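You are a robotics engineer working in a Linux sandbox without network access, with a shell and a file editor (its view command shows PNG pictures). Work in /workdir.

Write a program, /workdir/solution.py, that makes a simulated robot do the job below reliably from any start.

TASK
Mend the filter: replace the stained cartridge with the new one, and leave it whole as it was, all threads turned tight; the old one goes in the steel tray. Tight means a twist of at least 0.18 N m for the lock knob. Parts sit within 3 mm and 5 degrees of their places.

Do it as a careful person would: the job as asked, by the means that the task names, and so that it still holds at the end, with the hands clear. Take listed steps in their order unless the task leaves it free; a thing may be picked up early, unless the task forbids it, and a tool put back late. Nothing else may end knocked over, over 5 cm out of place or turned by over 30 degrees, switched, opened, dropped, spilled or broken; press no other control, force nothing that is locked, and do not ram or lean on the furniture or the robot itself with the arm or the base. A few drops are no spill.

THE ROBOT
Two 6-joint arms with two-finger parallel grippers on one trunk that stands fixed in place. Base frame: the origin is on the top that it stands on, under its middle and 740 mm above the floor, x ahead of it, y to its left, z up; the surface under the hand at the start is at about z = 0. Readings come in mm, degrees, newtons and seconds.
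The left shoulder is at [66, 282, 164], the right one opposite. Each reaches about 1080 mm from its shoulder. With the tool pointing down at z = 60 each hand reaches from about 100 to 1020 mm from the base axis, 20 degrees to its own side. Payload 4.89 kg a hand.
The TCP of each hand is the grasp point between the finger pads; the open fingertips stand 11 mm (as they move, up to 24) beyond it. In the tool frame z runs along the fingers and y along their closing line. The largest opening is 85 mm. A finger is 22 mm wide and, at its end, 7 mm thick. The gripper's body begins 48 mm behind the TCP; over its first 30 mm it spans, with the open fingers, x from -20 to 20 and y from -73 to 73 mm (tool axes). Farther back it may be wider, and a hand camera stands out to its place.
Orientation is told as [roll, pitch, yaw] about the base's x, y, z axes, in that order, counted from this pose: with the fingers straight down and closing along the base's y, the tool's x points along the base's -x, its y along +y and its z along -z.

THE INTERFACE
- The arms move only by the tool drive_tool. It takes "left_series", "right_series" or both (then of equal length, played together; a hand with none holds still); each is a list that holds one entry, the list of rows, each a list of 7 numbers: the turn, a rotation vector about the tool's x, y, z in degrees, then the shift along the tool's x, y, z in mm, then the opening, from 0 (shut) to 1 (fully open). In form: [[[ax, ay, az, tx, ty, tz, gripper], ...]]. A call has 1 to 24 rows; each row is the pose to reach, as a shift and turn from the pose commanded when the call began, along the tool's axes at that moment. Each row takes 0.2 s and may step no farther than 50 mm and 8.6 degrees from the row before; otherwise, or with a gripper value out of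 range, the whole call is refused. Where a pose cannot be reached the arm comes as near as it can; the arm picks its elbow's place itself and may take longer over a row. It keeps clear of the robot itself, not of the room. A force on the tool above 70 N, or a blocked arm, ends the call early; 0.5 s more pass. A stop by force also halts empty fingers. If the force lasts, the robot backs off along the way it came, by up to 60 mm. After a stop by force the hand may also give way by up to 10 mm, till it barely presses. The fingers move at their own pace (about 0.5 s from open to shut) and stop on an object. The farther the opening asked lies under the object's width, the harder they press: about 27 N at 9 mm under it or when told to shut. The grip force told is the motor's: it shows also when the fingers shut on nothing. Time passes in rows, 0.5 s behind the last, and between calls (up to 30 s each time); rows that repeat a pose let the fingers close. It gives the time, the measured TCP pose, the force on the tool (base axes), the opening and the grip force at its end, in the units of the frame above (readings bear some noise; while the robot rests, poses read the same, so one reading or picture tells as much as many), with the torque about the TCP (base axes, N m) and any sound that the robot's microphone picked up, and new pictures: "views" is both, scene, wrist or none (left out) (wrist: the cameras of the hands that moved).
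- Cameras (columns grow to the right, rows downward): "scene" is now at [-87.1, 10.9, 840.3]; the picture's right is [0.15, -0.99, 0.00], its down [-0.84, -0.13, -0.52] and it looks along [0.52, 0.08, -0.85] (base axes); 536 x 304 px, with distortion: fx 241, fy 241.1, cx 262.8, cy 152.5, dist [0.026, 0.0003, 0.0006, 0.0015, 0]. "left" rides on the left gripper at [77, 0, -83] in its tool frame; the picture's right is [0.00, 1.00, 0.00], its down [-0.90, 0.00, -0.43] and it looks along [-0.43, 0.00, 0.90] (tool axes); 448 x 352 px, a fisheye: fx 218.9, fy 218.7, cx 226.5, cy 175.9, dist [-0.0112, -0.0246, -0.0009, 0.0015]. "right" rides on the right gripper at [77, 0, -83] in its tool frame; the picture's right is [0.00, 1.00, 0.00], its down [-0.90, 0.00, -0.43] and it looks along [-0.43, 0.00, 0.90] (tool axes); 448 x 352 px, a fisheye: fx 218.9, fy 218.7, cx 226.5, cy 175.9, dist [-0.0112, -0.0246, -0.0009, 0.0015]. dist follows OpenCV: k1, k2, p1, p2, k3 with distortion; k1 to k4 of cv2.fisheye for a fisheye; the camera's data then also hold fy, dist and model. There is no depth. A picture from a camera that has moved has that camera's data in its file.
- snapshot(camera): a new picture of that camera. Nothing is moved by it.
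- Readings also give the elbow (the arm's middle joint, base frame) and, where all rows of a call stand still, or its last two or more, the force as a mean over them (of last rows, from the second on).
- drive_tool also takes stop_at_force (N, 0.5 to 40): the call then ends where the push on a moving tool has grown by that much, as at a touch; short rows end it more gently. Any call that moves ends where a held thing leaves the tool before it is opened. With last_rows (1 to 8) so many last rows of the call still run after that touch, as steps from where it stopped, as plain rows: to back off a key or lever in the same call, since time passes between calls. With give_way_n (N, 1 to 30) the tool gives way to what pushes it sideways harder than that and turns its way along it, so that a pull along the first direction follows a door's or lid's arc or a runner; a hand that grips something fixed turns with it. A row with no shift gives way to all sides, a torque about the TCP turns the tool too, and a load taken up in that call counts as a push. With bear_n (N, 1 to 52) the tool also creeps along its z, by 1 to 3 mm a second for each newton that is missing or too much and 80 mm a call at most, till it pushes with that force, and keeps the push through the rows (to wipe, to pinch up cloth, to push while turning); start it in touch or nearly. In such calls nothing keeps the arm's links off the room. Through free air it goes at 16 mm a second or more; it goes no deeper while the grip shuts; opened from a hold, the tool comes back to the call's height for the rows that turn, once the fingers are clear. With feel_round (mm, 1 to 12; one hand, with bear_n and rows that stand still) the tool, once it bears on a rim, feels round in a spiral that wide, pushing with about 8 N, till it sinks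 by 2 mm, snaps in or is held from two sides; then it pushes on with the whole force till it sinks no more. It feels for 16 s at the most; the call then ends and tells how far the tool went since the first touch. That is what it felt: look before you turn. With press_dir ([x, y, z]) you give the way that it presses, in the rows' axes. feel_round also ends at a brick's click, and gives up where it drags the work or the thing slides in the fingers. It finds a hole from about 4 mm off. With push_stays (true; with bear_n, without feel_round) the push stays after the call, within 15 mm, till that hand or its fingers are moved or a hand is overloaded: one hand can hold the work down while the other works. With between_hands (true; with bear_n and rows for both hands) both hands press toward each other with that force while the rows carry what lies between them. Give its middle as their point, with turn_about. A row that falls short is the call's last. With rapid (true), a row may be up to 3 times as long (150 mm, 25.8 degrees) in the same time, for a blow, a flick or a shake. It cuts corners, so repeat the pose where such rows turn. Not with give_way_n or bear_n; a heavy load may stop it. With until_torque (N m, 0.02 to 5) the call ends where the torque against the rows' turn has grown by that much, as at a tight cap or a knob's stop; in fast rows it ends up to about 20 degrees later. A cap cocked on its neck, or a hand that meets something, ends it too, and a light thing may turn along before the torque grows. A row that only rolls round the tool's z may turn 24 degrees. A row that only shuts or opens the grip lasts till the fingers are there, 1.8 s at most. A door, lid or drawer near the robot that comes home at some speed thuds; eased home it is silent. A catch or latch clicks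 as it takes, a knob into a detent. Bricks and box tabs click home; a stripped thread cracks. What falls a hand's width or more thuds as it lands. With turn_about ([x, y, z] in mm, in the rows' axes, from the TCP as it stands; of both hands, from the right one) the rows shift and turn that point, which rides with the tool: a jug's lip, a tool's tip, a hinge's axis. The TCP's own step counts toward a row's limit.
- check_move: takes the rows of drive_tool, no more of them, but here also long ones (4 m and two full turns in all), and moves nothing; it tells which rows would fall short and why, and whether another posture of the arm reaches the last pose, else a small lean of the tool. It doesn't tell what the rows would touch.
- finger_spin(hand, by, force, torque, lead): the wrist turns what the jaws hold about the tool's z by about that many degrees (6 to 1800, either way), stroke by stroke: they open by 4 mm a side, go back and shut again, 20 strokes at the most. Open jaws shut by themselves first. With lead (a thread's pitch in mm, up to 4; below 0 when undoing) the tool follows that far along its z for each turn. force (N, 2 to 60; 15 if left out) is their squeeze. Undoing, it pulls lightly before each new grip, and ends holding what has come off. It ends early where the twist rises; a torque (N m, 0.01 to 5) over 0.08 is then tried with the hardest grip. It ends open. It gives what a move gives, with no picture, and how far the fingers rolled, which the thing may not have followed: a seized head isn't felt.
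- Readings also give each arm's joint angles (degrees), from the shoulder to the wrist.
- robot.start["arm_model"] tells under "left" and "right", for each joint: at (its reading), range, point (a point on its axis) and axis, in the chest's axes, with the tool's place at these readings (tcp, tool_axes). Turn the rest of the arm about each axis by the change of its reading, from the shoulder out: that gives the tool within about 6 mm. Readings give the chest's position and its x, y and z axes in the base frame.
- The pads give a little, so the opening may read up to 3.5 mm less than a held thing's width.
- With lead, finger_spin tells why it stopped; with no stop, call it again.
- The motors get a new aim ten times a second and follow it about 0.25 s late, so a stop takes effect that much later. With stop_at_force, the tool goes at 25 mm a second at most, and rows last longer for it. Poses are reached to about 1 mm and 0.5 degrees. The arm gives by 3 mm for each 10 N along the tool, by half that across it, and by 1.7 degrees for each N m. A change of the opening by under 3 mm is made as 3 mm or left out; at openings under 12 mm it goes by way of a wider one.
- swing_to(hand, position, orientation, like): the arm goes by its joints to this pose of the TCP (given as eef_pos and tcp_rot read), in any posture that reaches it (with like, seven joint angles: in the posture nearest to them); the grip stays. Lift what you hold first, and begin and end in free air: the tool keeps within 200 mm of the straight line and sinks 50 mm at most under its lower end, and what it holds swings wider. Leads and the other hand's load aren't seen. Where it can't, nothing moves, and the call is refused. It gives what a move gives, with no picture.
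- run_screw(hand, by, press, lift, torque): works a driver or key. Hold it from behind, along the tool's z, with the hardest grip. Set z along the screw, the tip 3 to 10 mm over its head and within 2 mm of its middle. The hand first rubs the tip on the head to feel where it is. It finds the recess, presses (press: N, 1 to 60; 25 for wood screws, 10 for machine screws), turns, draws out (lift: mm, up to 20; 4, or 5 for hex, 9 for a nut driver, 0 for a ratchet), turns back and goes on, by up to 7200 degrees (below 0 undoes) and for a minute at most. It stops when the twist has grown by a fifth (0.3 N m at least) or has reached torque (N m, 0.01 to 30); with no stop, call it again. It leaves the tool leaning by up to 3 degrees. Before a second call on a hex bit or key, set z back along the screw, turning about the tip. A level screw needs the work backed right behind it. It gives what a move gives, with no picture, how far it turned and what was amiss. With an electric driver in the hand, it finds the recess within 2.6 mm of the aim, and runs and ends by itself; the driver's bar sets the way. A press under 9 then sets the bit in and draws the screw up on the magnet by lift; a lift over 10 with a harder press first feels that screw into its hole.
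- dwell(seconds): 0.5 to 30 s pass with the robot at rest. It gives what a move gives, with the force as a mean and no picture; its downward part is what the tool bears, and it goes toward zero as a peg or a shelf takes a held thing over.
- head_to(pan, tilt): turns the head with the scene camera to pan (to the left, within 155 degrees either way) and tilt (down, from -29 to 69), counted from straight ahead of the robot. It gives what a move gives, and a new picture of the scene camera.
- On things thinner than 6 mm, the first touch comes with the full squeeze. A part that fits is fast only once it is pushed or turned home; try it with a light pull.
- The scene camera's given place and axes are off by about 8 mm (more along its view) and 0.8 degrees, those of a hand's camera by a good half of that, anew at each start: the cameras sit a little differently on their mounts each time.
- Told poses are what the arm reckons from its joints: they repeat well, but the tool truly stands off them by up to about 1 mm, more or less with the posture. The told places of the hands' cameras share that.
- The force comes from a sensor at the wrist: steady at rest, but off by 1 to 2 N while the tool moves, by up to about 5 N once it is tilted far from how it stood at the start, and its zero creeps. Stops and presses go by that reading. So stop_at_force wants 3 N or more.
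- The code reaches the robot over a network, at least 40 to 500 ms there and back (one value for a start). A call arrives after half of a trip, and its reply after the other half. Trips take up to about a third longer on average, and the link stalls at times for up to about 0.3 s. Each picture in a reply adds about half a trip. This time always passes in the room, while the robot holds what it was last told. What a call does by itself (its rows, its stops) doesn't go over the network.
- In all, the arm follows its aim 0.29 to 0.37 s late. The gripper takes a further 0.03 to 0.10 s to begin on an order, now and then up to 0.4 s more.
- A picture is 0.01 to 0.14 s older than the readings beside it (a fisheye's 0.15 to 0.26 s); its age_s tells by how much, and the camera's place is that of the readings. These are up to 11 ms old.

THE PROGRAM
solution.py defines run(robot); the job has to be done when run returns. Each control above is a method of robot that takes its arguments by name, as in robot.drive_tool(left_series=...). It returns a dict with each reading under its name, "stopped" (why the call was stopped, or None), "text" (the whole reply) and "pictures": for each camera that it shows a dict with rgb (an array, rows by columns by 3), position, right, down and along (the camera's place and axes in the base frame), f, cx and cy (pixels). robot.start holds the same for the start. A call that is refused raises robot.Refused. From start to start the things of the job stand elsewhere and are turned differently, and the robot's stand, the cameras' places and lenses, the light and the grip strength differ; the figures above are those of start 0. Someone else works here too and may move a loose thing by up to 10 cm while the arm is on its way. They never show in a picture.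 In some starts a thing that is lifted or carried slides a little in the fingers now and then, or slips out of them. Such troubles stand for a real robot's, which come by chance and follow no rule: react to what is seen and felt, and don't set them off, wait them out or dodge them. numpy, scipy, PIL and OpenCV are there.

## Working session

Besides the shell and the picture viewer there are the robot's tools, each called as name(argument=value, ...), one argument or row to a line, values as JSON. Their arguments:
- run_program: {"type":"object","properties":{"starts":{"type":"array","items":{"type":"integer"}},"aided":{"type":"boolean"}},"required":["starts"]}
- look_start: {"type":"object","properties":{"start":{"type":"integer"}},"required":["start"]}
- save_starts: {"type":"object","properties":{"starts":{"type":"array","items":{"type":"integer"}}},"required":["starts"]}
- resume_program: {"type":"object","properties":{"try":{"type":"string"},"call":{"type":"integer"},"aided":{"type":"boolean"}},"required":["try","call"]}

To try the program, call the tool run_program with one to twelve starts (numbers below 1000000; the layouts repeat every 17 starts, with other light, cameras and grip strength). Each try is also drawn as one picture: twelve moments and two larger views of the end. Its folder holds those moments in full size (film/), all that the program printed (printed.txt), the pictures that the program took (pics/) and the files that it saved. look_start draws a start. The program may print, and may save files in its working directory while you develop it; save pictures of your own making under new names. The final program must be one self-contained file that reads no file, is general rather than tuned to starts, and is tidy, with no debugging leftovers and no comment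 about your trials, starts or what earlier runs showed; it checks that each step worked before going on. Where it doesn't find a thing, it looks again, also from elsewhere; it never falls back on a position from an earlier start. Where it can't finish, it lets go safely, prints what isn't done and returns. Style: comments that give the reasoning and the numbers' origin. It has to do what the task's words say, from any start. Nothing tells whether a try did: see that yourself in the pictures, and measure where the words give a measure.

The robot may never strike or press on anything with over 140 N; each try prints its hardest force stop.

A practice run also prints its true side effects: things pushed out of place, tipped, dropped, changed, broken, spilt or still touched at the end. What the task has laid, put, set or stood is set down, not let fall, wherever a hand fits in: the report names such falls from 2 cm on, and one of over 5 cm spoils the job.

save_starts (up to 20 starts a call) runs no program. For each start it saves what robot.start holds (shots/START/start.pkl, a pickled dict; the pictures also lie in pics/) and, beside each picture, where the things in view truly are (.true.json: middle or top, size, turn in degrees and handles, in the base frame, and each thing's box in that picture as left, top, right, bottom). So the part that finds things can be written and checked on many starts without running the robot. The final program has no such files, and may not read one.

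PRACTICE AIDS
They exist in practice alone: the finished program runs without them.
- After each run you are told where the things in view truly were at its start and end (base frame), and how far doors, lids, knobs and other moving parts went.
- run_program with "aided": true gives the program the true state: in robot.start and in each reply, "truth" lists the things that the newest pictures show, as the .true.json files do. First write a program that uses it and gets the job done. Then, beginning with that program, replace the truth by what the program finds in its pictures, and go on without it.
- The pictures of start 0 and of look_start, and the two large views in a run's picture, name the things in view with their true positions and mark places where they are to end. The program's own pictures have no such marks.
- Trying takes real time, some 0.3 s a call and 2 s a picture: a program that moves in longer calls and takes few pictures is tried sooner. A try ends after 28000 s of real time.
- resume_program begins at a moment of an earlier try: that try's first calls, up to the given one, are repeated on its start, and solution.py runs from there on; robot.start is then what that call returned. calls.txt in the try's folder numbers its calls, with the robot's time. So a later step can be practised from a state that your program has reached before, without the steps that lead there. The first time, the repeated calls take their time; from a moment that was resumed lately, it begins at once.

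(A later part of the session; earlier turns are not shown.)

```bash
cd /workdir && head -c 28000 src/e_job.py; echo; wc -c src/e_job.py
```

```text
def grasp_at(point, part, yaw, lean):
    """The pose that brings the fingertips to point, or their lower corner if the hand leans.
    A finger is 22 wide; the opening leaves 11 mm of room to each side of the part."""
    across, _, along = tool_axes(yaw, lean).T
    place = point - fingertip(2 * part.radius) * along + 11 * np.sign(lean) * across
    return Pose(place, yaw, lean, min(2 * part.radius + 22, 85))


def grasp_standing(part, foot=np.zeros(3), yaw=0, lean=0):
    return grasp_at(foot + [0, 0, part.grip[1 if lean else 0]], part, yaw, lean)


def depth(part, lean=0):
    """The TCP's height over the foot of a part in its grip."""
    return grasp_standing(part, lean=lean).place[2]


def under(middle):
    """Where the fingertips go to hold a fallen part: well under its middle, but off the bench."""
    return at(middle, max(middle[2] - 14, 3))


def stand_off(grasp):
    """Where the hand takes its last look at a part, the fingers still clear of it: over it or,
    leaning, beside it."""
    return grasp.place + (at(70 * np.sign(grasp.lean) * heading(grasp.yaw), 0) if grasp.lean else [0, 0, 36])


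# -------------------------------------------------------------------------------- the job

class Job:
    # Round the filter. The camera rides 77 behind the TCP and the gripper hides what lies far
    # ahead, so the first six see all the bench within reach. The others are for a second look.
    LOOKOUTS = [(120, 220), (120, 0), (120, -220), (-20, -200), (-20, 0), (-20, 200),
                (50, 340), (50, 110), (50, -110), (50, -300)]

    def __init__(self, robot):
        self.robot = robot
        self.hands = [Hand(robot, "left"), Hand(robot, "right")]
        self.hand = self.hands[0]
        self.calibration = Calibration()
        self.on_rod = {part: part.seat for part in (OLD, COLLAR, HOUSING, KNOB)}  # the heights of their feet
        self.places = {}                # of the other parts: the middles of their feet
        self.axis = self.tray = self.bench = None
        self.home_yaw = 0.0             # keeps the fingers and the camera away from the spout
        self.off_centre = 0.0           # the held part's bore, along the tool's x
        self.as_gripped = None          # its picture just after the grip, and its bore in that

    # Looking about

    def travel(self, place, z, yaw=None, **changes):
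        """Rise to z if the hand is lower, then cross to place."""
        hand = self.hand
        step = GENTLY if hand.holds else 45
        if hand.aim.place[2] < z - 1:
            hand.to_height(z, step=step)
        yaw = hand.reachable_yaw(self.home_yaw if yaw is None else yaw, place)
        hand.move(at(place, z), step, yaw=yaw, **changes)

    def look(self):
        return View(self.hand.picture(), self.calibration.mount)

    def look_from(self, place, z=LOOKOUT):
        self.travel(self.hand.outside(place), z, 0, lean=0, opening=85)
        return self.look()

    def close_views(self, part, place):
        """Look from three sides, from close by where the hand has room for that."""
        place, heights = self.hand.outside(place), (max(part.height, 2 * part.widest) + 45, TRAVEL + 50)
        for yaw in self.home_yaw + np.array([0, 120, 240]):
            levels = ([Pose(at(place, z), yaw + turn, 0, 85) for turn in (-30, 0, 30)] for z in heights)
            pose = first_of(self.choose(poses, least=20) for poses in levels)
            if pose:
                self.travel(place, max(pose.place[2], TRAVEL), pose.yaw)
                self.hand.lower(pose.place[2])
                yield self.look()

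    def make_room(self, place, gap):
        """The idle hand steps aside, by no more than the gap, as a wall may be near."""
        idle, = (hand for hand in self.hands if hand is not self.hand)
        x, y, z = idle.aim.place
        aside = idle.sign * min(idle.sign * place[1] + gap, abs(idle.base[1]))
        if idle.sign * (aside - y) > 0:
            idle.move(idle.outside([x, aside, max(z, LOOKOUT)]))

    def find_filter(self):
        """Look down on each lead in the first pictures, then along the bench."""
        grid = Grid((150, -950), (600, 950), 3)

        def leads(view):
            return grid.peaks(filter_score(view, grid), 0.4, 60)

        first = [lead for picture in self.robot.start["pictures"].values() for lead in leads(View(picture))]
        side = 1 if self.robot.start["head pan, tilt"][0] >= 0 else -1
        stations = [place for _, place in sorted(first, key=lambda lead: -lead[0])]
        stations += [np.array([360.0, side * y]) for y in (450, 150, 750, -150, -450, -750)]
        while stations:
            station = stations.pop(0)
            stations = [place for place in stations if apart(place, station) > 40]
            self.hand = min(self.hands, key=lambda hand: apart(hand.base, station))
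            self.make_room(station, 300)
            view = self.look_from(station)
            for score, place in leads(view):
                self.axis = fit_knob(view, place, top_of(KNOB)) if score > 0.5 else None
                if self.axis is not None and apart(self.axis, station) < 60:
                    self.calibration.add(KNOB, view, at(self.axis, top_of(KNOB)), 1.5)
                    return
                if self.axis is not None:
                    stations.insert(0, self.axis)
        raise Trouble("the filter isn't to be seen")

    def calibrate(self, mark, z, sight, error):
        """Look at one mark from four sides; sight finds it in a view."""
        hand = self.hand
        middle = hand.middle_yaw(hand.place)
        for turn in (135, 45, -45, -135):
            if hand.can_reach(hand.aim._replace(yaw=middle + turn)):
                hand.roll(middle + turn - hand.aim.yaw)
                view = self.look()
                place = sight(view)
                if place is not None:
                    self.calibration.add(mark, view, at(place, z), error)
        self.calibration.solve()

    def survey(self):
        """Find the filter's axis and spout, the tray, the new cartridge and the free bench."""
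        self.find_filter()
        self.make_room(self.axis, 490)  # the parts stand up to 250 from the filter, and a wrist is wide
        self.travel(self.axis, top_of(KNOB) + 100)
        self.calibrate(KNOB, top_of(KNOB), lambda view: fit_knob(view, self.axis, top_of(KNOB)), 0.5)
        self.axis = self.calibration.marks[KNOB][:2]
        views = []
        for offset in self.LOOKOUTS:
            views.append(self.look_from(self.axis + offset))
            if len(views) >= 6:
                self.home_yaw = spout_bearing(views, self.axis)
                self.bench = Bench(self.axis, self.home_yaw)
                if self.spot_tray(views) and self.spot(NEW, views, self.axis, 450):
                    self.bench.map_rest(views)
                    return
        raise Trouble("the steel tray or the new cartridge isn't to be seen")

    def spot_tray(self, views, empty=True):
        """A score of 0.4 asks for each of the four walls to show over nearly half its length."""
        near, reach = (self.axis, [300, 480]) if self.tray is None else (self.tray, [200, 200])
        score, place, turn = find_tray(views, Grid(near - reach, near + reach, 3), empty)
        if score > 0.4:
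            self.tray = place
            self.bench.set_tray(place, turn)
        return score > 0.4

    def in_tray(self, place):
        """Whether a cartridge with its middle there is wholly in the tray. One that leans on a
        wall or stands outside it is farther from the tray's middle than this."""
        return apart(place, self.tray) < TRAY_HALF - 20

    def floor(self, place):
        return TRAY_FLOOR if apart(place, self.tray) < TRAY_HALF else 0

    def note(self, part, place):
        self.on_rod.pop(part, None)
        self.places[part] = at(place, self.floor(place))
        self.bench.set_part(part, place[:2])

    def forget(self, part):
        self.places.pop(part, None)
        self.bench.things.pop(part, None)

    def spot(self, part, views, near, reach):
        """Note the place that the views agree on best, if they show the part at all. The
        leaflets show pictures of the parts, so only places on the bench count."""
        hits = [(score, place) for view in views for score, place in find_upright(view, part, near[:2], reach)
                if apart(place, self.axis) > 60 and self.bench.is_ground(place)]
        if hits:
            scores, places = map(np.array, zip(*hits))
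            weights = max(scores * (apart(places[:, None], places) < 15), key=sum)
            self.note(part, weights @ places / weights.sum())
        return bool(hits)

    def locate(self, part):
        """Look where the part was last, and 100 mm round it in case it was moved. The spout
        may hide its bore from one side."""
        last = self.places[part]
        if not (self.spot(part, [self.look_from(last, TRAVEL + part.height)], last, 130)
                or self.spot(part, list(self.close_views(part, last)), last, 130)):
            self.forget(part)
            raise Amiss(f"the {part.name} isn't standing where it was")

    # Parts on the bench

    def choose(self, poses, part=None, least=8):
        """The best of these poses that the hand can reach with this much room to spare, or None.
        It comes straight down to the stand-off of a pose, and on from there to the part."""
        hand, options = self.hand, []
        for pose in poses:
            pose = pose._replace(yaw=hand.reachable_yaw(pose.yaw, pose.place, 180))
            body = hand_points(pose.opening) @ tool_axes(pose.yaw, pose.lean).T
            if pose.lean:
                body = np.vstack([body, hand.wrist_points(pose) - pose.place])
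            way = [at(stand_off(pose), TRAVEL), stand_off(pose), pose.place]
            swept = np.vstack([np.linspace(*way[:2], 7), np.linspace(*way[1:], 3)[1:]])[:, None] + body
            room = self.bench.clearance(swept, without=part).min()
            if room > least and abs(pose.yaw - hand.middle_yaw(pose.place)) < hand.ROLL:
                merit = min(room, 25) - abs(pose.lean) - abs(wrap(pose.yaw - self.home_yaw)) / 30
                options.append((merit, pose, way))
        for _, pose, way in sorted(options, key=lambda option: -option[0]):
            if hand.can_reach(*[pose._replace(place=place, opening=0) for place in way]):
                return pose
        return None

    def plan(self, part, foot, *leans, least=8):
        """The pose for gripping a part that stands with its foot at this place, or None."""
        poses = [grasp_standing(part, foot, self.home_yaw + turn, lean)
                 for lean in leans for turn in range(0, 360, 15)]
        return self.choose(poses, part, least)

    def come_to(self, grasp):
        """Come to the stand-off by feel. False if the hand touches something on the way down."""
        self.travel(stand_off(grasp), TRAVEL, grasp.yaw, lean=grasp.lean, opening=grasp.opening)
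        return self.hand.lower(stand_off(grasp)[2])

    def back_off(self, grasp):
        self.hand.move(stand_off(grasp))
        self.hand.to_height(TRAVEL)

    def lift(self, part, grasp):
        hand = self.hand
        if grasp.lean:  # out sideways, just off the bench
            hand.to_height(grasp.place[2] + 8)
            hand.move(stand_off(grasp) + [0, 0, 8], step=GENTLY)
        hand.to_height(CARRY + depth(part, abs(grasp.lean)), step=GENTLY)

    def approach(self, part, grasp):
        """Gives the part's bore as seen from the stand-off, or None."""
        foot = self.places[part]
        return find_bore(self.look(), part, foot[:2], 12, foot[2]) if self.come_to(grasp) else None

    def close_in(self, part, grasp):
        """Come in by feel and grip. False, with the hand up again, if the part isn't there."""
        hand, floor, bore = self.hand, self.places[part][2], self.approach(part, grasp)
        if bore is None:
            hand.to_height(TRAVEL)
            return False
        grasp = grasp_standing(part, at(bore, floor), grasp.yaw, grasp.lean)
        hand.move(stand_off(grasp))
        if hand.move(grasp.place, step=10, stop_at_force=4.5):
            if hand.grip(part):
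                if grasp.lean:
                    return True
                view = self.look()
                gripped = fit_hole(view, part, hand.place, floor + part.height)
                if gripped is not None and apart(gripped, hand.place) < 4:
                    self.off_centre = (bore - hand.place[:2]) @ hand.axes[:2, 0]
                    self.as_gripped = view.picture, gripped, floor + part.height
                    return True
            hand.open(grasp.opening)
        self.back_off(grasp)
        return False

    def pick(self, part):
        """Take a part from the bench and lift it to the carrying height. The hand leans only
        where it can't come from above: under the spout, or close to the arm's own base."""
        for _ in range(3):
            self.locate(part)
            foot = self.places[part]
            grasp = (self.plan(part, foot, 0) or self.plan(part, foot, 30, 42, 55)
                     or self.plan(part, foot, 0, 20, 30, 42, least=2))
            if grasp is None:
                raise Trouble(f"no way to grip the {part.name} is clear")
            if self.close_in(part, grasp):
                self.forget(part)
                return self.lift(part, grasp)
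        self.forget(part)
        raise Amiss(f"the {part.name} can't be gripped as it stands")

    def put(self, pose, slack):
        """Bring the held part to rest by feel, let go and stand off. False, with the part lifted
        again, if it doesn't come to rest within slack of the pose's height."""
        hand, carry, z = self.hand, self.hand.aim.place[2], pose.place[2]
        aside = stand_off(pose) if pose.lean else pose.place
        self.travel(aside, carry, pose.yaw, lean=pose.lean)
        if (hand.lower(z + slack) and hand.move(at(pose.place, z + slack), stop_at_force=4.5)
                and hand.touch(z, beyond=slack)):
            hand.open(pose.opening)
            hand.move(stand_off(pose), GENTLY)
            return True
        hand.move(at(aside, max(hand.place[2], z + slack) + 10), GENTLY)
        hand.to_height(carry, step=GENTLY)
        return False

    def set_down(self, part, foot):
        """Stand the held part at this place, if the hand has room there, and see that it stands.
        It may have slid by 12 mm in the fingers."""
        pose = self.plan(part, foot, self.hand.aim.lean)
        if not pose or not self.put(pose, slack=12):
            return False
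        bore = find_bore(self.look(), part, foot[:2], 15, foot[2])
        if bore is None:
            raise Amiss(f"the {part.name} doesn't stand where it was set down")
        self.note(part, bore)
        return True

    def free_places(self, part, enough=70):
        """Places near the filter with room for a part, the best first. 70 mm are enough for an
        upright hand; 350 from the arm's base leaves it within reach even if someone moves it."""
        grid = self.bench.grid
        room = self.bench.clearance(at(grid.xy, 0), without=part) - part.widest
        reach = apart(grid.xy, self.hand.base)
        merit = 200 + np.minimum(room, enough) - 0.15 * (apart(grid.xy, self.axis) + np.maximum(350 - reach, 0))
        usable = (room > 15) & (reach > 270) & (apart(grid.xy, (0, 0)) > 250)  # off the arm's base and the trunk
        usable &= apart(grid.xy, self.tray) > TRAY_HALF                        # the tray is to stay free
        return [at(place, 0) for _, place in grid.peaks(merit * usable, 1, 40, most=10)]

    def park(self, part):
        for place in self.free_places(part):
            if (not self.hand.aim.lean or self.plan(part, place, 0)) and self.set_down(part, place):
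                return
        raise Trouble(f"there is no room to put the {part.name} down")

    def bring_out(self, part):
        """Only an upright hand puts a part on the rod, so one that it can't get at is moved first.
        So is one that has fallen into the tray."""
        if self.floor(self.places[part]) or not self.plan(part, self.places[part], 0):
            self.pick(part)
            self.park(part)

    # Parts that have fallen

    def vacant(self, part, places):
        """Whether the part's middle could be over these places: nothing was there before."""
        room = self.bench.from_things(at(places, part.widest))
        return (self.bench.from_rest(places) > -15) & (room > part.widest - 12)

    def lying_in(self, views, part, places):
        """The ways in which the part may lie at these places, each as its middle and the
        direction of its top. A likeness of 0.5 allows for half of it being hidden."""
        if part in (HOUSING, KNOB):  # the tray's steel gleams as white and as black as they are
            places = places[apart(places, self.tray) > TRAY_HALF + 10]
        for view in views:
            view.known = view.silhouette(self.bench.cylinders(), 5)
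        for _ in range(3):
            score, middle, top = find_lying(views, part, places) if len(places) else (0, None, None)
            if score < 0.5:
                return
            ends = middle + np.array([[-0.4], [0.4]]) * part.height * top
            if self.vacant(part, middle) and self.bench.from_things(ends).min() > 8:
                yield middle, top
            places = places[apart(places, middle) > part.widest + 20]

    def leads(self, part, view):
        """The places where this view may show the part, and whether it seems to lie there."""
        yield from [(place, False) for _, place in find_upright(view, part, view.eye[:2], 260)
                    if self.vacant(part, place)][:1]
        cells = self.bench.grid.xy[::2, ::2]
        covered = view.sample(view.lit & ~view.bare, at(cells, part.widest)) > 0.5
        cells = cells[covered & self.vacant(part, cells) & (apart(cells, view.eye) < 260)]
        yield from ((middle[:2], True) for middle, _ in self.lying_in([view], part, cells))

    def search(self, part, near):
        """Look for a part near a place, then all round, and make sure of each lead from other
        sides. Gives each find as the part's middle and, if it lies, the direction of its top."""
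        for station in [near] + [self.axis + offset for offset in self.LOOKOUTS]:
            view = self.look_from(station, TRAVEL + part.height if station is near else LOOKOUT)
            for lead, lies in self.leads(part, view):
                views = list(self.close_views(part, lead))
                bores = [find_bore(close, part, lead, 20, self.floor(lead)) for close in views]
                bores = [bore for bore in bores if bore is not None]
                if 2 * len(bores) > len(views):
                    yield at(np.median(bores, axis=0), part.height / 2), None
                elif lies and views:
                    round_lead = Grid(lead - 10, lead + 11, 5).xy.reshape(-1, 2)
                    yield from islice(self.lying_in(views + [view], part, round_lead), 1)

    def on_its_head(self, part):
        """The knob and the collar show a bore at either end. With a fingertip to each side of
        the narrow end, the hand comes down farther if that end is up."""
        grasp = part in (KNOB, COLLAR) and self.plan(part, self.places[part], 0, least=2)
        if not grasp:
            return False
        start, end, radius, _ = min(part.shape, key=lambda stretch: stretch[2])
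        gap = 2 * radius + 4
        level = self.places[part][2] + part.height + fingertip(gap)
        self.travel(grasp.place, TRAVEL, grasp.yaw, lean=0, opening=gap)
        self.hand.touch(level, beyond=end - start)
        narrow_end_up = self.hand.place[2] < level - (end - start) / 2
        self.hand.to_height(TRAVEL)
        return narrow_end_up == (start == 0)

    def grip_fallen(self, part, grasp):
        """Its width depends on how it rests, so anything between its least and its most will do."""
        hand = self.hand
        if self.come_to(grasp):
            hand.move(grasp.place, step=5, stop_at_force=4.5)
            if hand.grip(part, max(part.widest, part.height / 2)):
                return self.lift(part, grasp)
            hand.open(grasp.opening)
            hand.move(stand_off(grasp))
        raise Amiss(f"the fallen {part.name} isn't between the fingers")

    def shift_fallen(self, part, grasp, height, lean, twist=0):
        """Take a fallen part to free bench and let go with this lean, the fingertips about this
        high. A leaning hand that is turned from this one by twist is to have room there too."""
        self.grip_fallen(part, grasp)
        opening = min(max(2 * part.widest, self.hand.width) + 16, 85)
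        places = self.free_places(part._replace(widest=max(part.widest, part.height / 2)), enough=130)
        for least, place in product((14, 8, 3), places):
            point = at(place, height + 4)
            poses = (grasp_at(point, part, yaw, lean)._replace(opening=opening)
                     for yaw in self.home_yaw + np.arange(0, 360, 15)
                     if self.choose([grasp_at(point, part, yaw + twist, lean or TURN_LEAN)], least=least))
            pose = first_of(self.choose([pose], least=least / 2) for pose in poses)
            if pose and self.put(pose, slack=16):
                return self.travel(place, TRAVEL, pose.yaw, lean=0)
        self.put(grasp, slack=16)
        raise Trouble(f"there is no room to stand the {part.name} up")

    def turn_over(self, part, middle, top, least):
        """Grip a part with the hand leaning one way and let go with it leaning the other way: one
        that lies comes to stand, one on its head (top is None) comes to lie. The part settles by
        itself through the last 14 degrees. False if the hand has no room for that."""
        if top is None:
            along, holds = part.widest, [(middle, bearing) for bearing in range(0, 360, 15)]
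        else:
            along = part.grip[1] + 10  # the fingers' upper corner then comes to where they grip a standing part
            ends = (top, -top) if part in (OLD, NEW) else (top,)  # a cartridge's ends are alike
            holds = [(middle + (along - part.height / 2) * end, bearing_of(end)) for end in ends]
        grasp = self.choose([grasp_at(under(hold), part, bearing + flip, lean) for hold, bearing in holds
                             for flip, lean in ((0, TURN_LEAN), (180, -TURN_LEAN))], least=least)
        if grasp:
            self.shift_fallen(part, grasp, max(along - 14, 3), -grasp.lean)
        return bool(grasp)

    def move_out(self, part, middle, top):
        """Take a fallen part to free bench as it lies, by its sides or, if it has rolled against
        something, by its ends. The fingers square it up from as much as 30 degrees. False if
        the hand has no room for that."""
        bearing = 0 if top is None else bearing_of(top)
        sides, ends = part._replace(radius=part.widest + 4), part._replace(radius=part.height / 2)
        leans = (0,) if part is HOUSING else (0, TURN_LEAN, -TURN_LEAN)  # the palm would meet the housing
        square, askew = ([grasp_at(under(middle), sides, bearing + turn, lean) for turn in turns for lean in leans]
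                         for turns in ((0, 180), (-30, 30, 150, 210)))
        if part in (OLD, NEW):
            square += [grasp_at(under(middle), ends, bearing + turn, 0) for turn in (-90, 90)]
        poses = square if part is HOUSING else square + askew  # the housing all but fills the open fingers
        grasp = self.choose(poses) or self.choose(poses, least=1) or self.choose(askew, least=1)
        if grasp:
            self.shift_fallen(part, grasp, under(middle)[2], grasp.lean, 90 * round((bearing - grasp.yaw) / 90))
        return bool(grasp)

    def unhook(self):
        """A housing that falls a little off centre hangs askew on the rod's tip, its top some 12 mm
        over that. Grip its neck square to the way it leans, so that it can swing, and park it."""
        hand, floor = self.hand, ROD_TIP + 12 - HOUSING.height
        for _, neck in find_upright(self.look_from(self.axis, 300), HOUSING, self.axis, 45, floor)[:1]:
            turn = wrap(2 * (bearing_of(neck - self.axis) - self.home_yaw)) / 2
            self.travel(neck, TRAVEL, self.home_yaw + turn, opening=72)
            hand.lower(floor + depth(HOUSING))
            if hand.grip(HOUSING, 25) and hand.to_height(CARRY + depth(HOUSING), stop_at_force=20):
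                del self.on_rod[HOUSING]
                return self.park(HOUSING)
        raise Amiss("the housing hangs on the rod")

    def stand_up(self, part, near):
        """Look anew after each move. Once the part is on the freest bench, less room must do."""
        for least in [8] + 11 * [2]:
            for middle, top in self.search(part, near):
                if top is None:
                    self.note(part, middle)
                    if not self.on_its_head(part):
                        return
                    self.forget(part)
                if self.turn_over(part, middle, top, least) or self.move_out(part, middle, top):
                    break
                if part is OLD and self.in_tray(middle):  # out of the fingers' reach, but where it belongs
                    return
            else:
                raise Trouble(f"the fallen {part.name} is nowhere that the hand can get at it")
            near = self.hand.place
        raise Trouble(f"the {part.name} can't be stood up")

    # Parts on the rod

    def feel_for(self, part):
        """With a fingertip to each side of the rod, feel whether the part is on it, and how high."""
        hand, gap = self.hand, 16
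        self.travel(self.axis, TRAVEL, lean=0, opening=gap)
        self.on_rod.pop(part, None)
        if hand.touch(top_of(part) + fingertip(gap), beyond=8):
            self.on_rod[part] = hand.place[2] - fingertip(gap) - part.height
        hand.to_height(TRAVEL)

    def grip_on_rod(self, part):
        hand, z = self.hand, max(self.on_rod[part] + depth(part), PALM_ON_ROD + 2)
        self.travel(self.axis, TRAVEL, lean=0, opening=grasp_standing(part).opening)
        if hand.touch(z, beyond=0) or not hand.grip(part):
            raise Amiss(f"the {part.name} isn't on the rod as it should be")

    def regrip_knob(self, turn):
        """Grip the knob anew, with the wrist this far from the middle of its travel. Gives
        the twist that the sensor reads with nothing in the hand."""
        hand = self.hand
        hand.open(46)
        hand.roll(hand.middle_yaw(self.axis) + turn - hand.aim.yaw)
        zero = hand.twist
        if not hand.grip(KNOB):
            raise Amiss("the lock knob isn't between the fingers")
        return zero

    def centre_on_knob(self):
        """The arm gives, so a grip on the fixed knob draws the TCP onto the axis along the
        closing line. Two grips square to each other fix the axis better than the camera does."""
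        hand = self.hand
        for turn in (0, -90):
            self.regrip_knob(turn)
            closing = hand.axes[:2, 1]
            self.axis = self.axis + closing * ((hand.place[:2] - self.axis) @ closing)
        hand.open(46)
        hand.move(at(self.axis, hand.aim.place[2]))

    def unscrew(self):
        """The thread has about seven turns."""
        hand = self.hand
        for _ in range(12):
            self.regrip_knob(-hand.ROLL)
            hand.roll(2 * hand.ROLL, PITCH)
            if not hand.pull():
                return
        raise Trouble("the lock knob doesn't come off")

    def take_off(self, part):
        self.grip_on_rod(part)
        if part is KNOB:
            if self.on_rod[part] < part.seat + part.short / 2:
                self.centre_on_knob()
            self.unscrew()
        if not self.hand.to_height(CARRY + depth(part), stop
35897 src/e_job.py
```

```bash
cd /workdir && tail -c 8100 src/e_job.py; cp solution.py dev/solution_037_clean.py; ls runs/037_start103 runs/037_start103/film; cat runs/037_start103/printed.txt
```

```text
 part is KNOB:
            if self.on_rod[part] < part.seat + part.short / 2:
                self.centre_on_knob()
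            self.unscrew()
        if not self.hand.to_height(CARRY + depth(part), stop_at_force=35):  # more than a push fit holds
            raise Amiss(f"the {part.name} sticks")
        del self.on_rod[part]

    def remove(self, part):
        if part in self.on_rod:
            self.take_off(part)
            self.park(part)
        else:
            self.bring_out(part)

    def calibrate_on(self, part):
        """The housing's black bore in white is the sharpest mark there is."""
        self.bring_out(part)
        grasp = self.plan(part, self.places[part], 0, least=2)
        bore = grasp and self.approach(part, grasp)
        if bore is None:
            self.forget(part)
            raise Amiss(f"the {part.name} isn't standing where it was")
        self.calibrate(part, part.height, lambda view: find_bore(view, part, bore, 8), 0.1)

    def discard(self, part):
        """Stand the old cartridge in the tray and see that it is in there."""
        if part in self.on_rod:
            self.take_off(part)
        elif part in self.places:
            self.pick(part)
        else:
            return print(f"The {part.name} has toppled in the tray and is left lying there.")
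        if not self.set_down(part, at(self.tray, TRAY_FLOOR)):
            self.park(part)
        views = [self.look_from(self.tray + offset) for offset in ((40, -90), (40, 90))]
        if not self.spot_tray(views, empty=False):
            views += [self.look_from(self.axis + offset) for offset in self.LOOKOUTS]
            if not self.spot_tray(views, empty=False):
                raise Trouble("the steel tray isn't to be seen any more")
        if not self.in_tray(self.places[part]):
            raise Amiss(f"the {part.name} isn't in the tray")

    def hold_over_rod(self, part):
        """Bring the bore over the rod's tip, and see that the part hasn't slid in the fingers."""
        hand = self.hand
        self.travel(self.axis, CARRY + depth(part))
        picture, bore, z = self.as_gripped
        now = fit_hole(View(dict(picture, rgb=hand.picture()["rgb"]), self.calibration.mount), part, bore, z)
        if now is None or apart(now, bore) > 0.8:  # the bores leave 1 mm round the rod
            raise Amiss(f"the {part.name} slid in the fingers")
        aim = at(self.axis - self.off_centre * hand.axes[:2, 0], ROD_TIP + depth(part) + 4)
        if hand.lower(aim[2]):
            hand.settle(aim)

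    def slide_down(self, part):
        """Lower the part along the rod to where it rests. Where it catches, feel round."""
        hand, due = self.hand, part.seat + part.short + depth(part)
        for _ in range(3):
            if hand.lower(due + 4):
                hand.touch(due, beyond=min(3, due - PALM_ON_ROD - 0.5))
                return
            hand.bear(10, feel_round=4)
        raise Amiss(f"the {part.name} doesn't go down the rod")

    def snap_home(self):
        """Push fits take 6 to 30 N. The collar snaps as it goes home and pops as it comes out."""
        hand = self.hand
        for force in (26, 38):
            hand.bear(force)
            hand.to_height(hand.place[2] + 0.5)
            if hand.heard.rfind("snap") > hand.heard.rfind("pop"):
                return

    def tighten(self):
        """Turn on in small steps till the knob has borne the twist twice. The reading swings to and
        fro within what the thread bears, so it errs on the safe side. False if it still turns freely."""
        hand = self.hand
        zero, borne = self.regrip_knob(60), 0
        for _ in range(24):
            hand.roll(-5, PITCH)
            borne += abs(hand.twist - zero) >= TIGHT
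            if borne == 2:
                return True
        return False

    def screw_on(self):
        """Start the thread under a light push, and try it with a pull. It runs with 0.05 N m;
        a rise by twice that tells that the knob has landed."""
        hand, taken = self.hand, False
        for stroke in range(16):
            self.regrip_knob(hand.ROLL)
            if not taken:
                hand.to_height(hand.place[2] - 1)
            landed = not hand.roll(-2 * hand.ROLL, PITCH, step=14, until_torque=0.1)
            taken = taken or hand.pull()
            if not taken and stroke == 2:
                hand.to_height(CARRY + depth(KNOB))
                raise Amiss("the lock knob's thread doesn't take")
            if taken and landed and self.tighten():
                return
        raise Trouble("the lock knob doesn't get tight")

    def install(self, part):
        hand = self.hand
        if part in self.on_rod:
            self.grip_on_rod(part)
        else:
            self.pick(part)
            if hand.aim.lean:
                self.park(part)
                self.pick(part)
            self.hold_over_rod(part)
        self.slide_down(part)
        if part is COLLAR:
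            self.snap_home()
        if part is KNOB:
            self.screw_on()
        hand.open(grasp_standing(part).opening)
        self.feel_for(part)
        if part not in self.on_rod:
            raise Amiss(f"the {part.name} isn't on the rod")
        if self.on_rod[part] > part.seat + 2:
            self.take_off(part)
            raise Amiss(f"the {part.name} didn't go home")

    # When something is amiss

    def let_go(self):
        """Leave what is held on the rod if it is on there, else on the bench, and rise clear."""
        hand, part = self.hand, self.hand.holds
        if part:
            rest = depth(part, hand.aim.lean)
            if apart(hand.place, self.axis) < 10 and hand.place[2] - rest < ROD_TIP - 6:
                hand.lower(max(part.seat + rest, PALM_ON_ROD + 2))
            else:
                hand.to_height(CARRY + rest)
                self.park(part)
        hand.open(hand.width + 22)
        hand.to_height(max(hand.place[2], TRAVEL))

    def recover(self, part):
        """Find out where a part has got to, and stand it up if it fell over."""
        near = self.hand.place
        self.let_go()
        if part not in self.places:
            if part is not NEW or OLD not in self.on_rod:
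                self.feel_for(part)
            if part not in self.on_rod:
                self.stand_up(part, near)
            elif part is HOUSING and self.on_rod[part] + part.height > ROD_TIP - 5:
                self.unhook()

    def attempt(self, step, part):
        for tries in range(8):
            try:
                if tries and part:
                    self.recover(part)
                return step(part) if part else step()
            except Amiss as mishap:
                print(f"Trying again: {mishap}.")
        raise Trouble("it keeps going amiss")


def run(robot):
    job = Job(robot)
    steps = [("find the filter, the tray and the new cartridge", job.survey, None),
             ("get at the new cartridge", job.bring_out, NEW),
             ("take off the lock knob", job.remove, KNOB),
             ("take off the housing", job.remove, HOUSING),
             ("check the camera on the housing", job.calibrate_on, HOUSING),
             ("take off the sealing collar", job.remove, COLLAR),
             ("put the stained cartridge in the steel tray", job.discard, OLD),
             ("put in the new cartridge", job.install, NEW),
             ("press on the sealing collar", job.install, COLLAR),
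             ("put on the housing", job.install, HOUSING),
             ("screw the lock knob tight", job.install, KNOB)]
    try:
        while steps:
            job.attempt(*steps[0][1:])
            steps.pop(0)
        print("Done: the filter is whole and tight, with the new cartridge in it and the old one in the tray.")
    except Exception as trouble:  # whatever the cause, the hand is to end empty and clear
        print(f"Stopped: {trouble}. Not done: {'; '.join(name for name, *_ in steps)}.")
        try:
            job.let_go()
        except Exception as further:
            print(f"The hand isn't clear: {further}.")
runs/037_start103:
calls.txt
film
film.png
pics
printed.txt
solution.py

runs/037_start103/film:
00_0s.png
01_32s.png
02_84s.png
03_121s.png
04_179s.png
05_308s.png
06_434s.png
07_675s.png
08_799s.png
09_940s.png
10_1163s.png
11_1351s.png
Trying again: the lock knob slipped out of the fingers.
Done: the filter is whole and tight, with the new cartridge in it and the old one in the tray.
```

View /workdir/runs/037_start103/film.png

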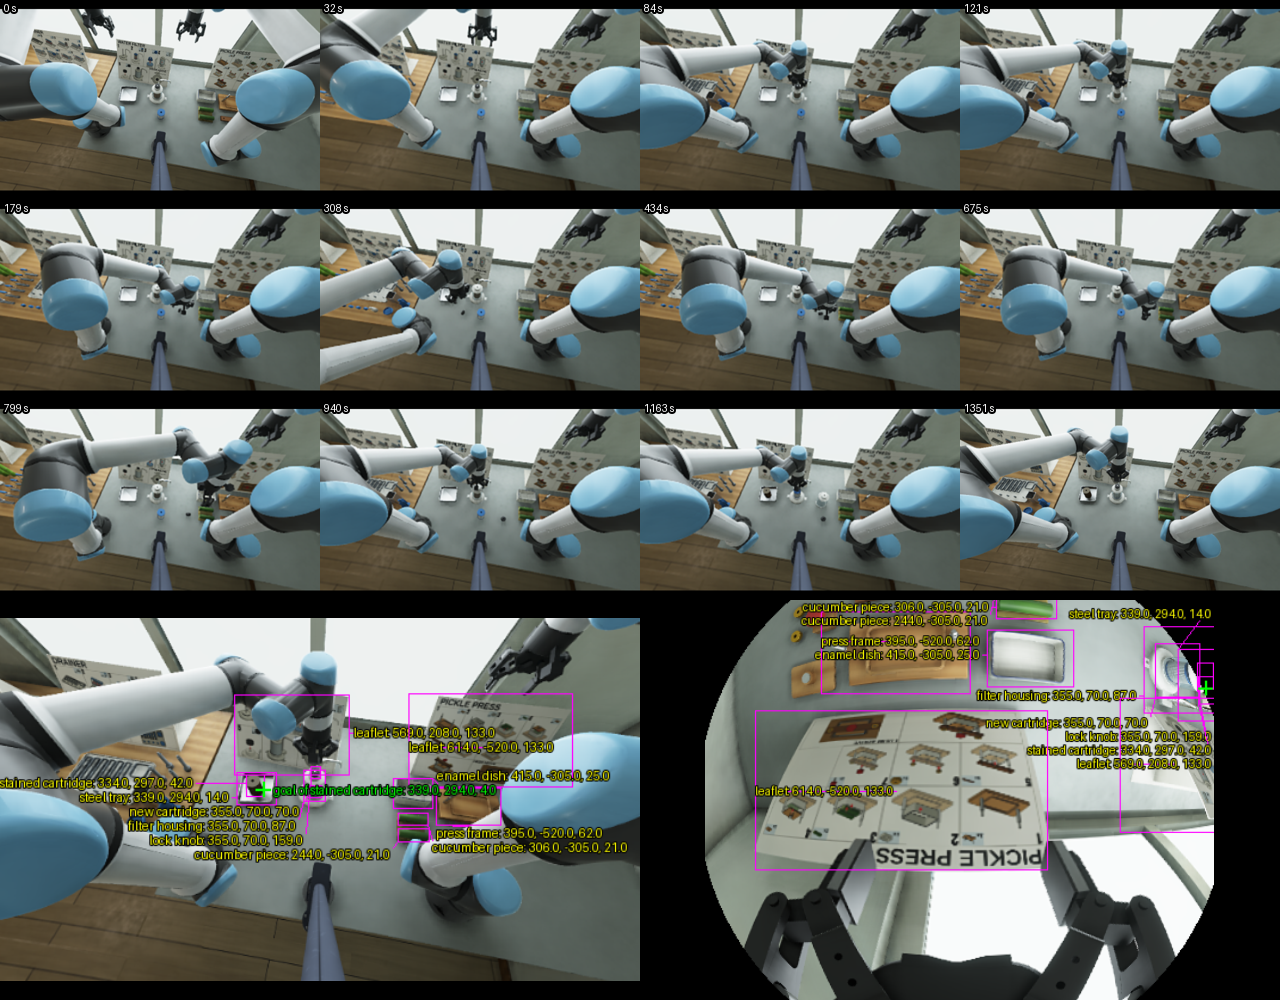

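```bash
cd /workdir; tail -25 runs/037_start103/calls.txt | cut -c1-260; cat dev/tight.py; for d in runs/037_start*; do cmp -s $d/solution.py solution.py && echo -n "same " ; done; echo; ls runs/037_start108/pics | tail -5
```

```text
603 1309.2 s drive_tool
604 1313.0 s drive_tool
605 1314.3 s drive_tool
606 1319.8 s drive_tool
607 1320.9 s drive_tool
608 1324.6 s drive_tool
609 1325.9 s drive_tool
610 1330.5 s drive_tool
611 1332.1 s drive_tool
612 1334.1 s drive_tool
613 1335.4 s drive_tool
614 1336.3 s drive_tool
615 1337.2 s drive_tool
616 1338.1 s drive_tool
617 1339.1 s drive_tool
618 1340.0 s drive_tool
619 1340.9 s drive_tool
620 1341.8 s drive_tool
621 1342.7 s drive_tool
622 1343.8 s drive_tool
623 1345.0 s drive_tool
624 1346.2 s drive_tool
625 1348.6 s drive_tool
626 1350.2 s drive_tool
627 1351.3 s drive_tool
import sys,re,glob
for d in sys.argv[1:]:
    L=open(d+'/log.txt').read().split('\n')
    out=[]
    last=None
    for l in L:
        m=re.search(r'r=\[[^,]+, [^,]+, ([^\]]+)\].* M=(\S+) w=(\S+)',l)
        if not m: continue
        if 'screw_on/roll' in l: last=(float(m[1]),float(m[2]))
        if 'tighten/regrip_knob/roll' in l: out.append(f'| land {last[1]:.2f} zero {m[2]}')
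        if 'tighten/regrip_knob/grip' in l: out.append(f'grip {m[2]} w{m[3]} :')
        if 'tighten/roll' in l: out.append(m[2])
    print(d[-7:],*out)
same same same same same same same same same same same same 
390_left.png
394_left.json
394_left.png
398_left.json
398_left.png
```

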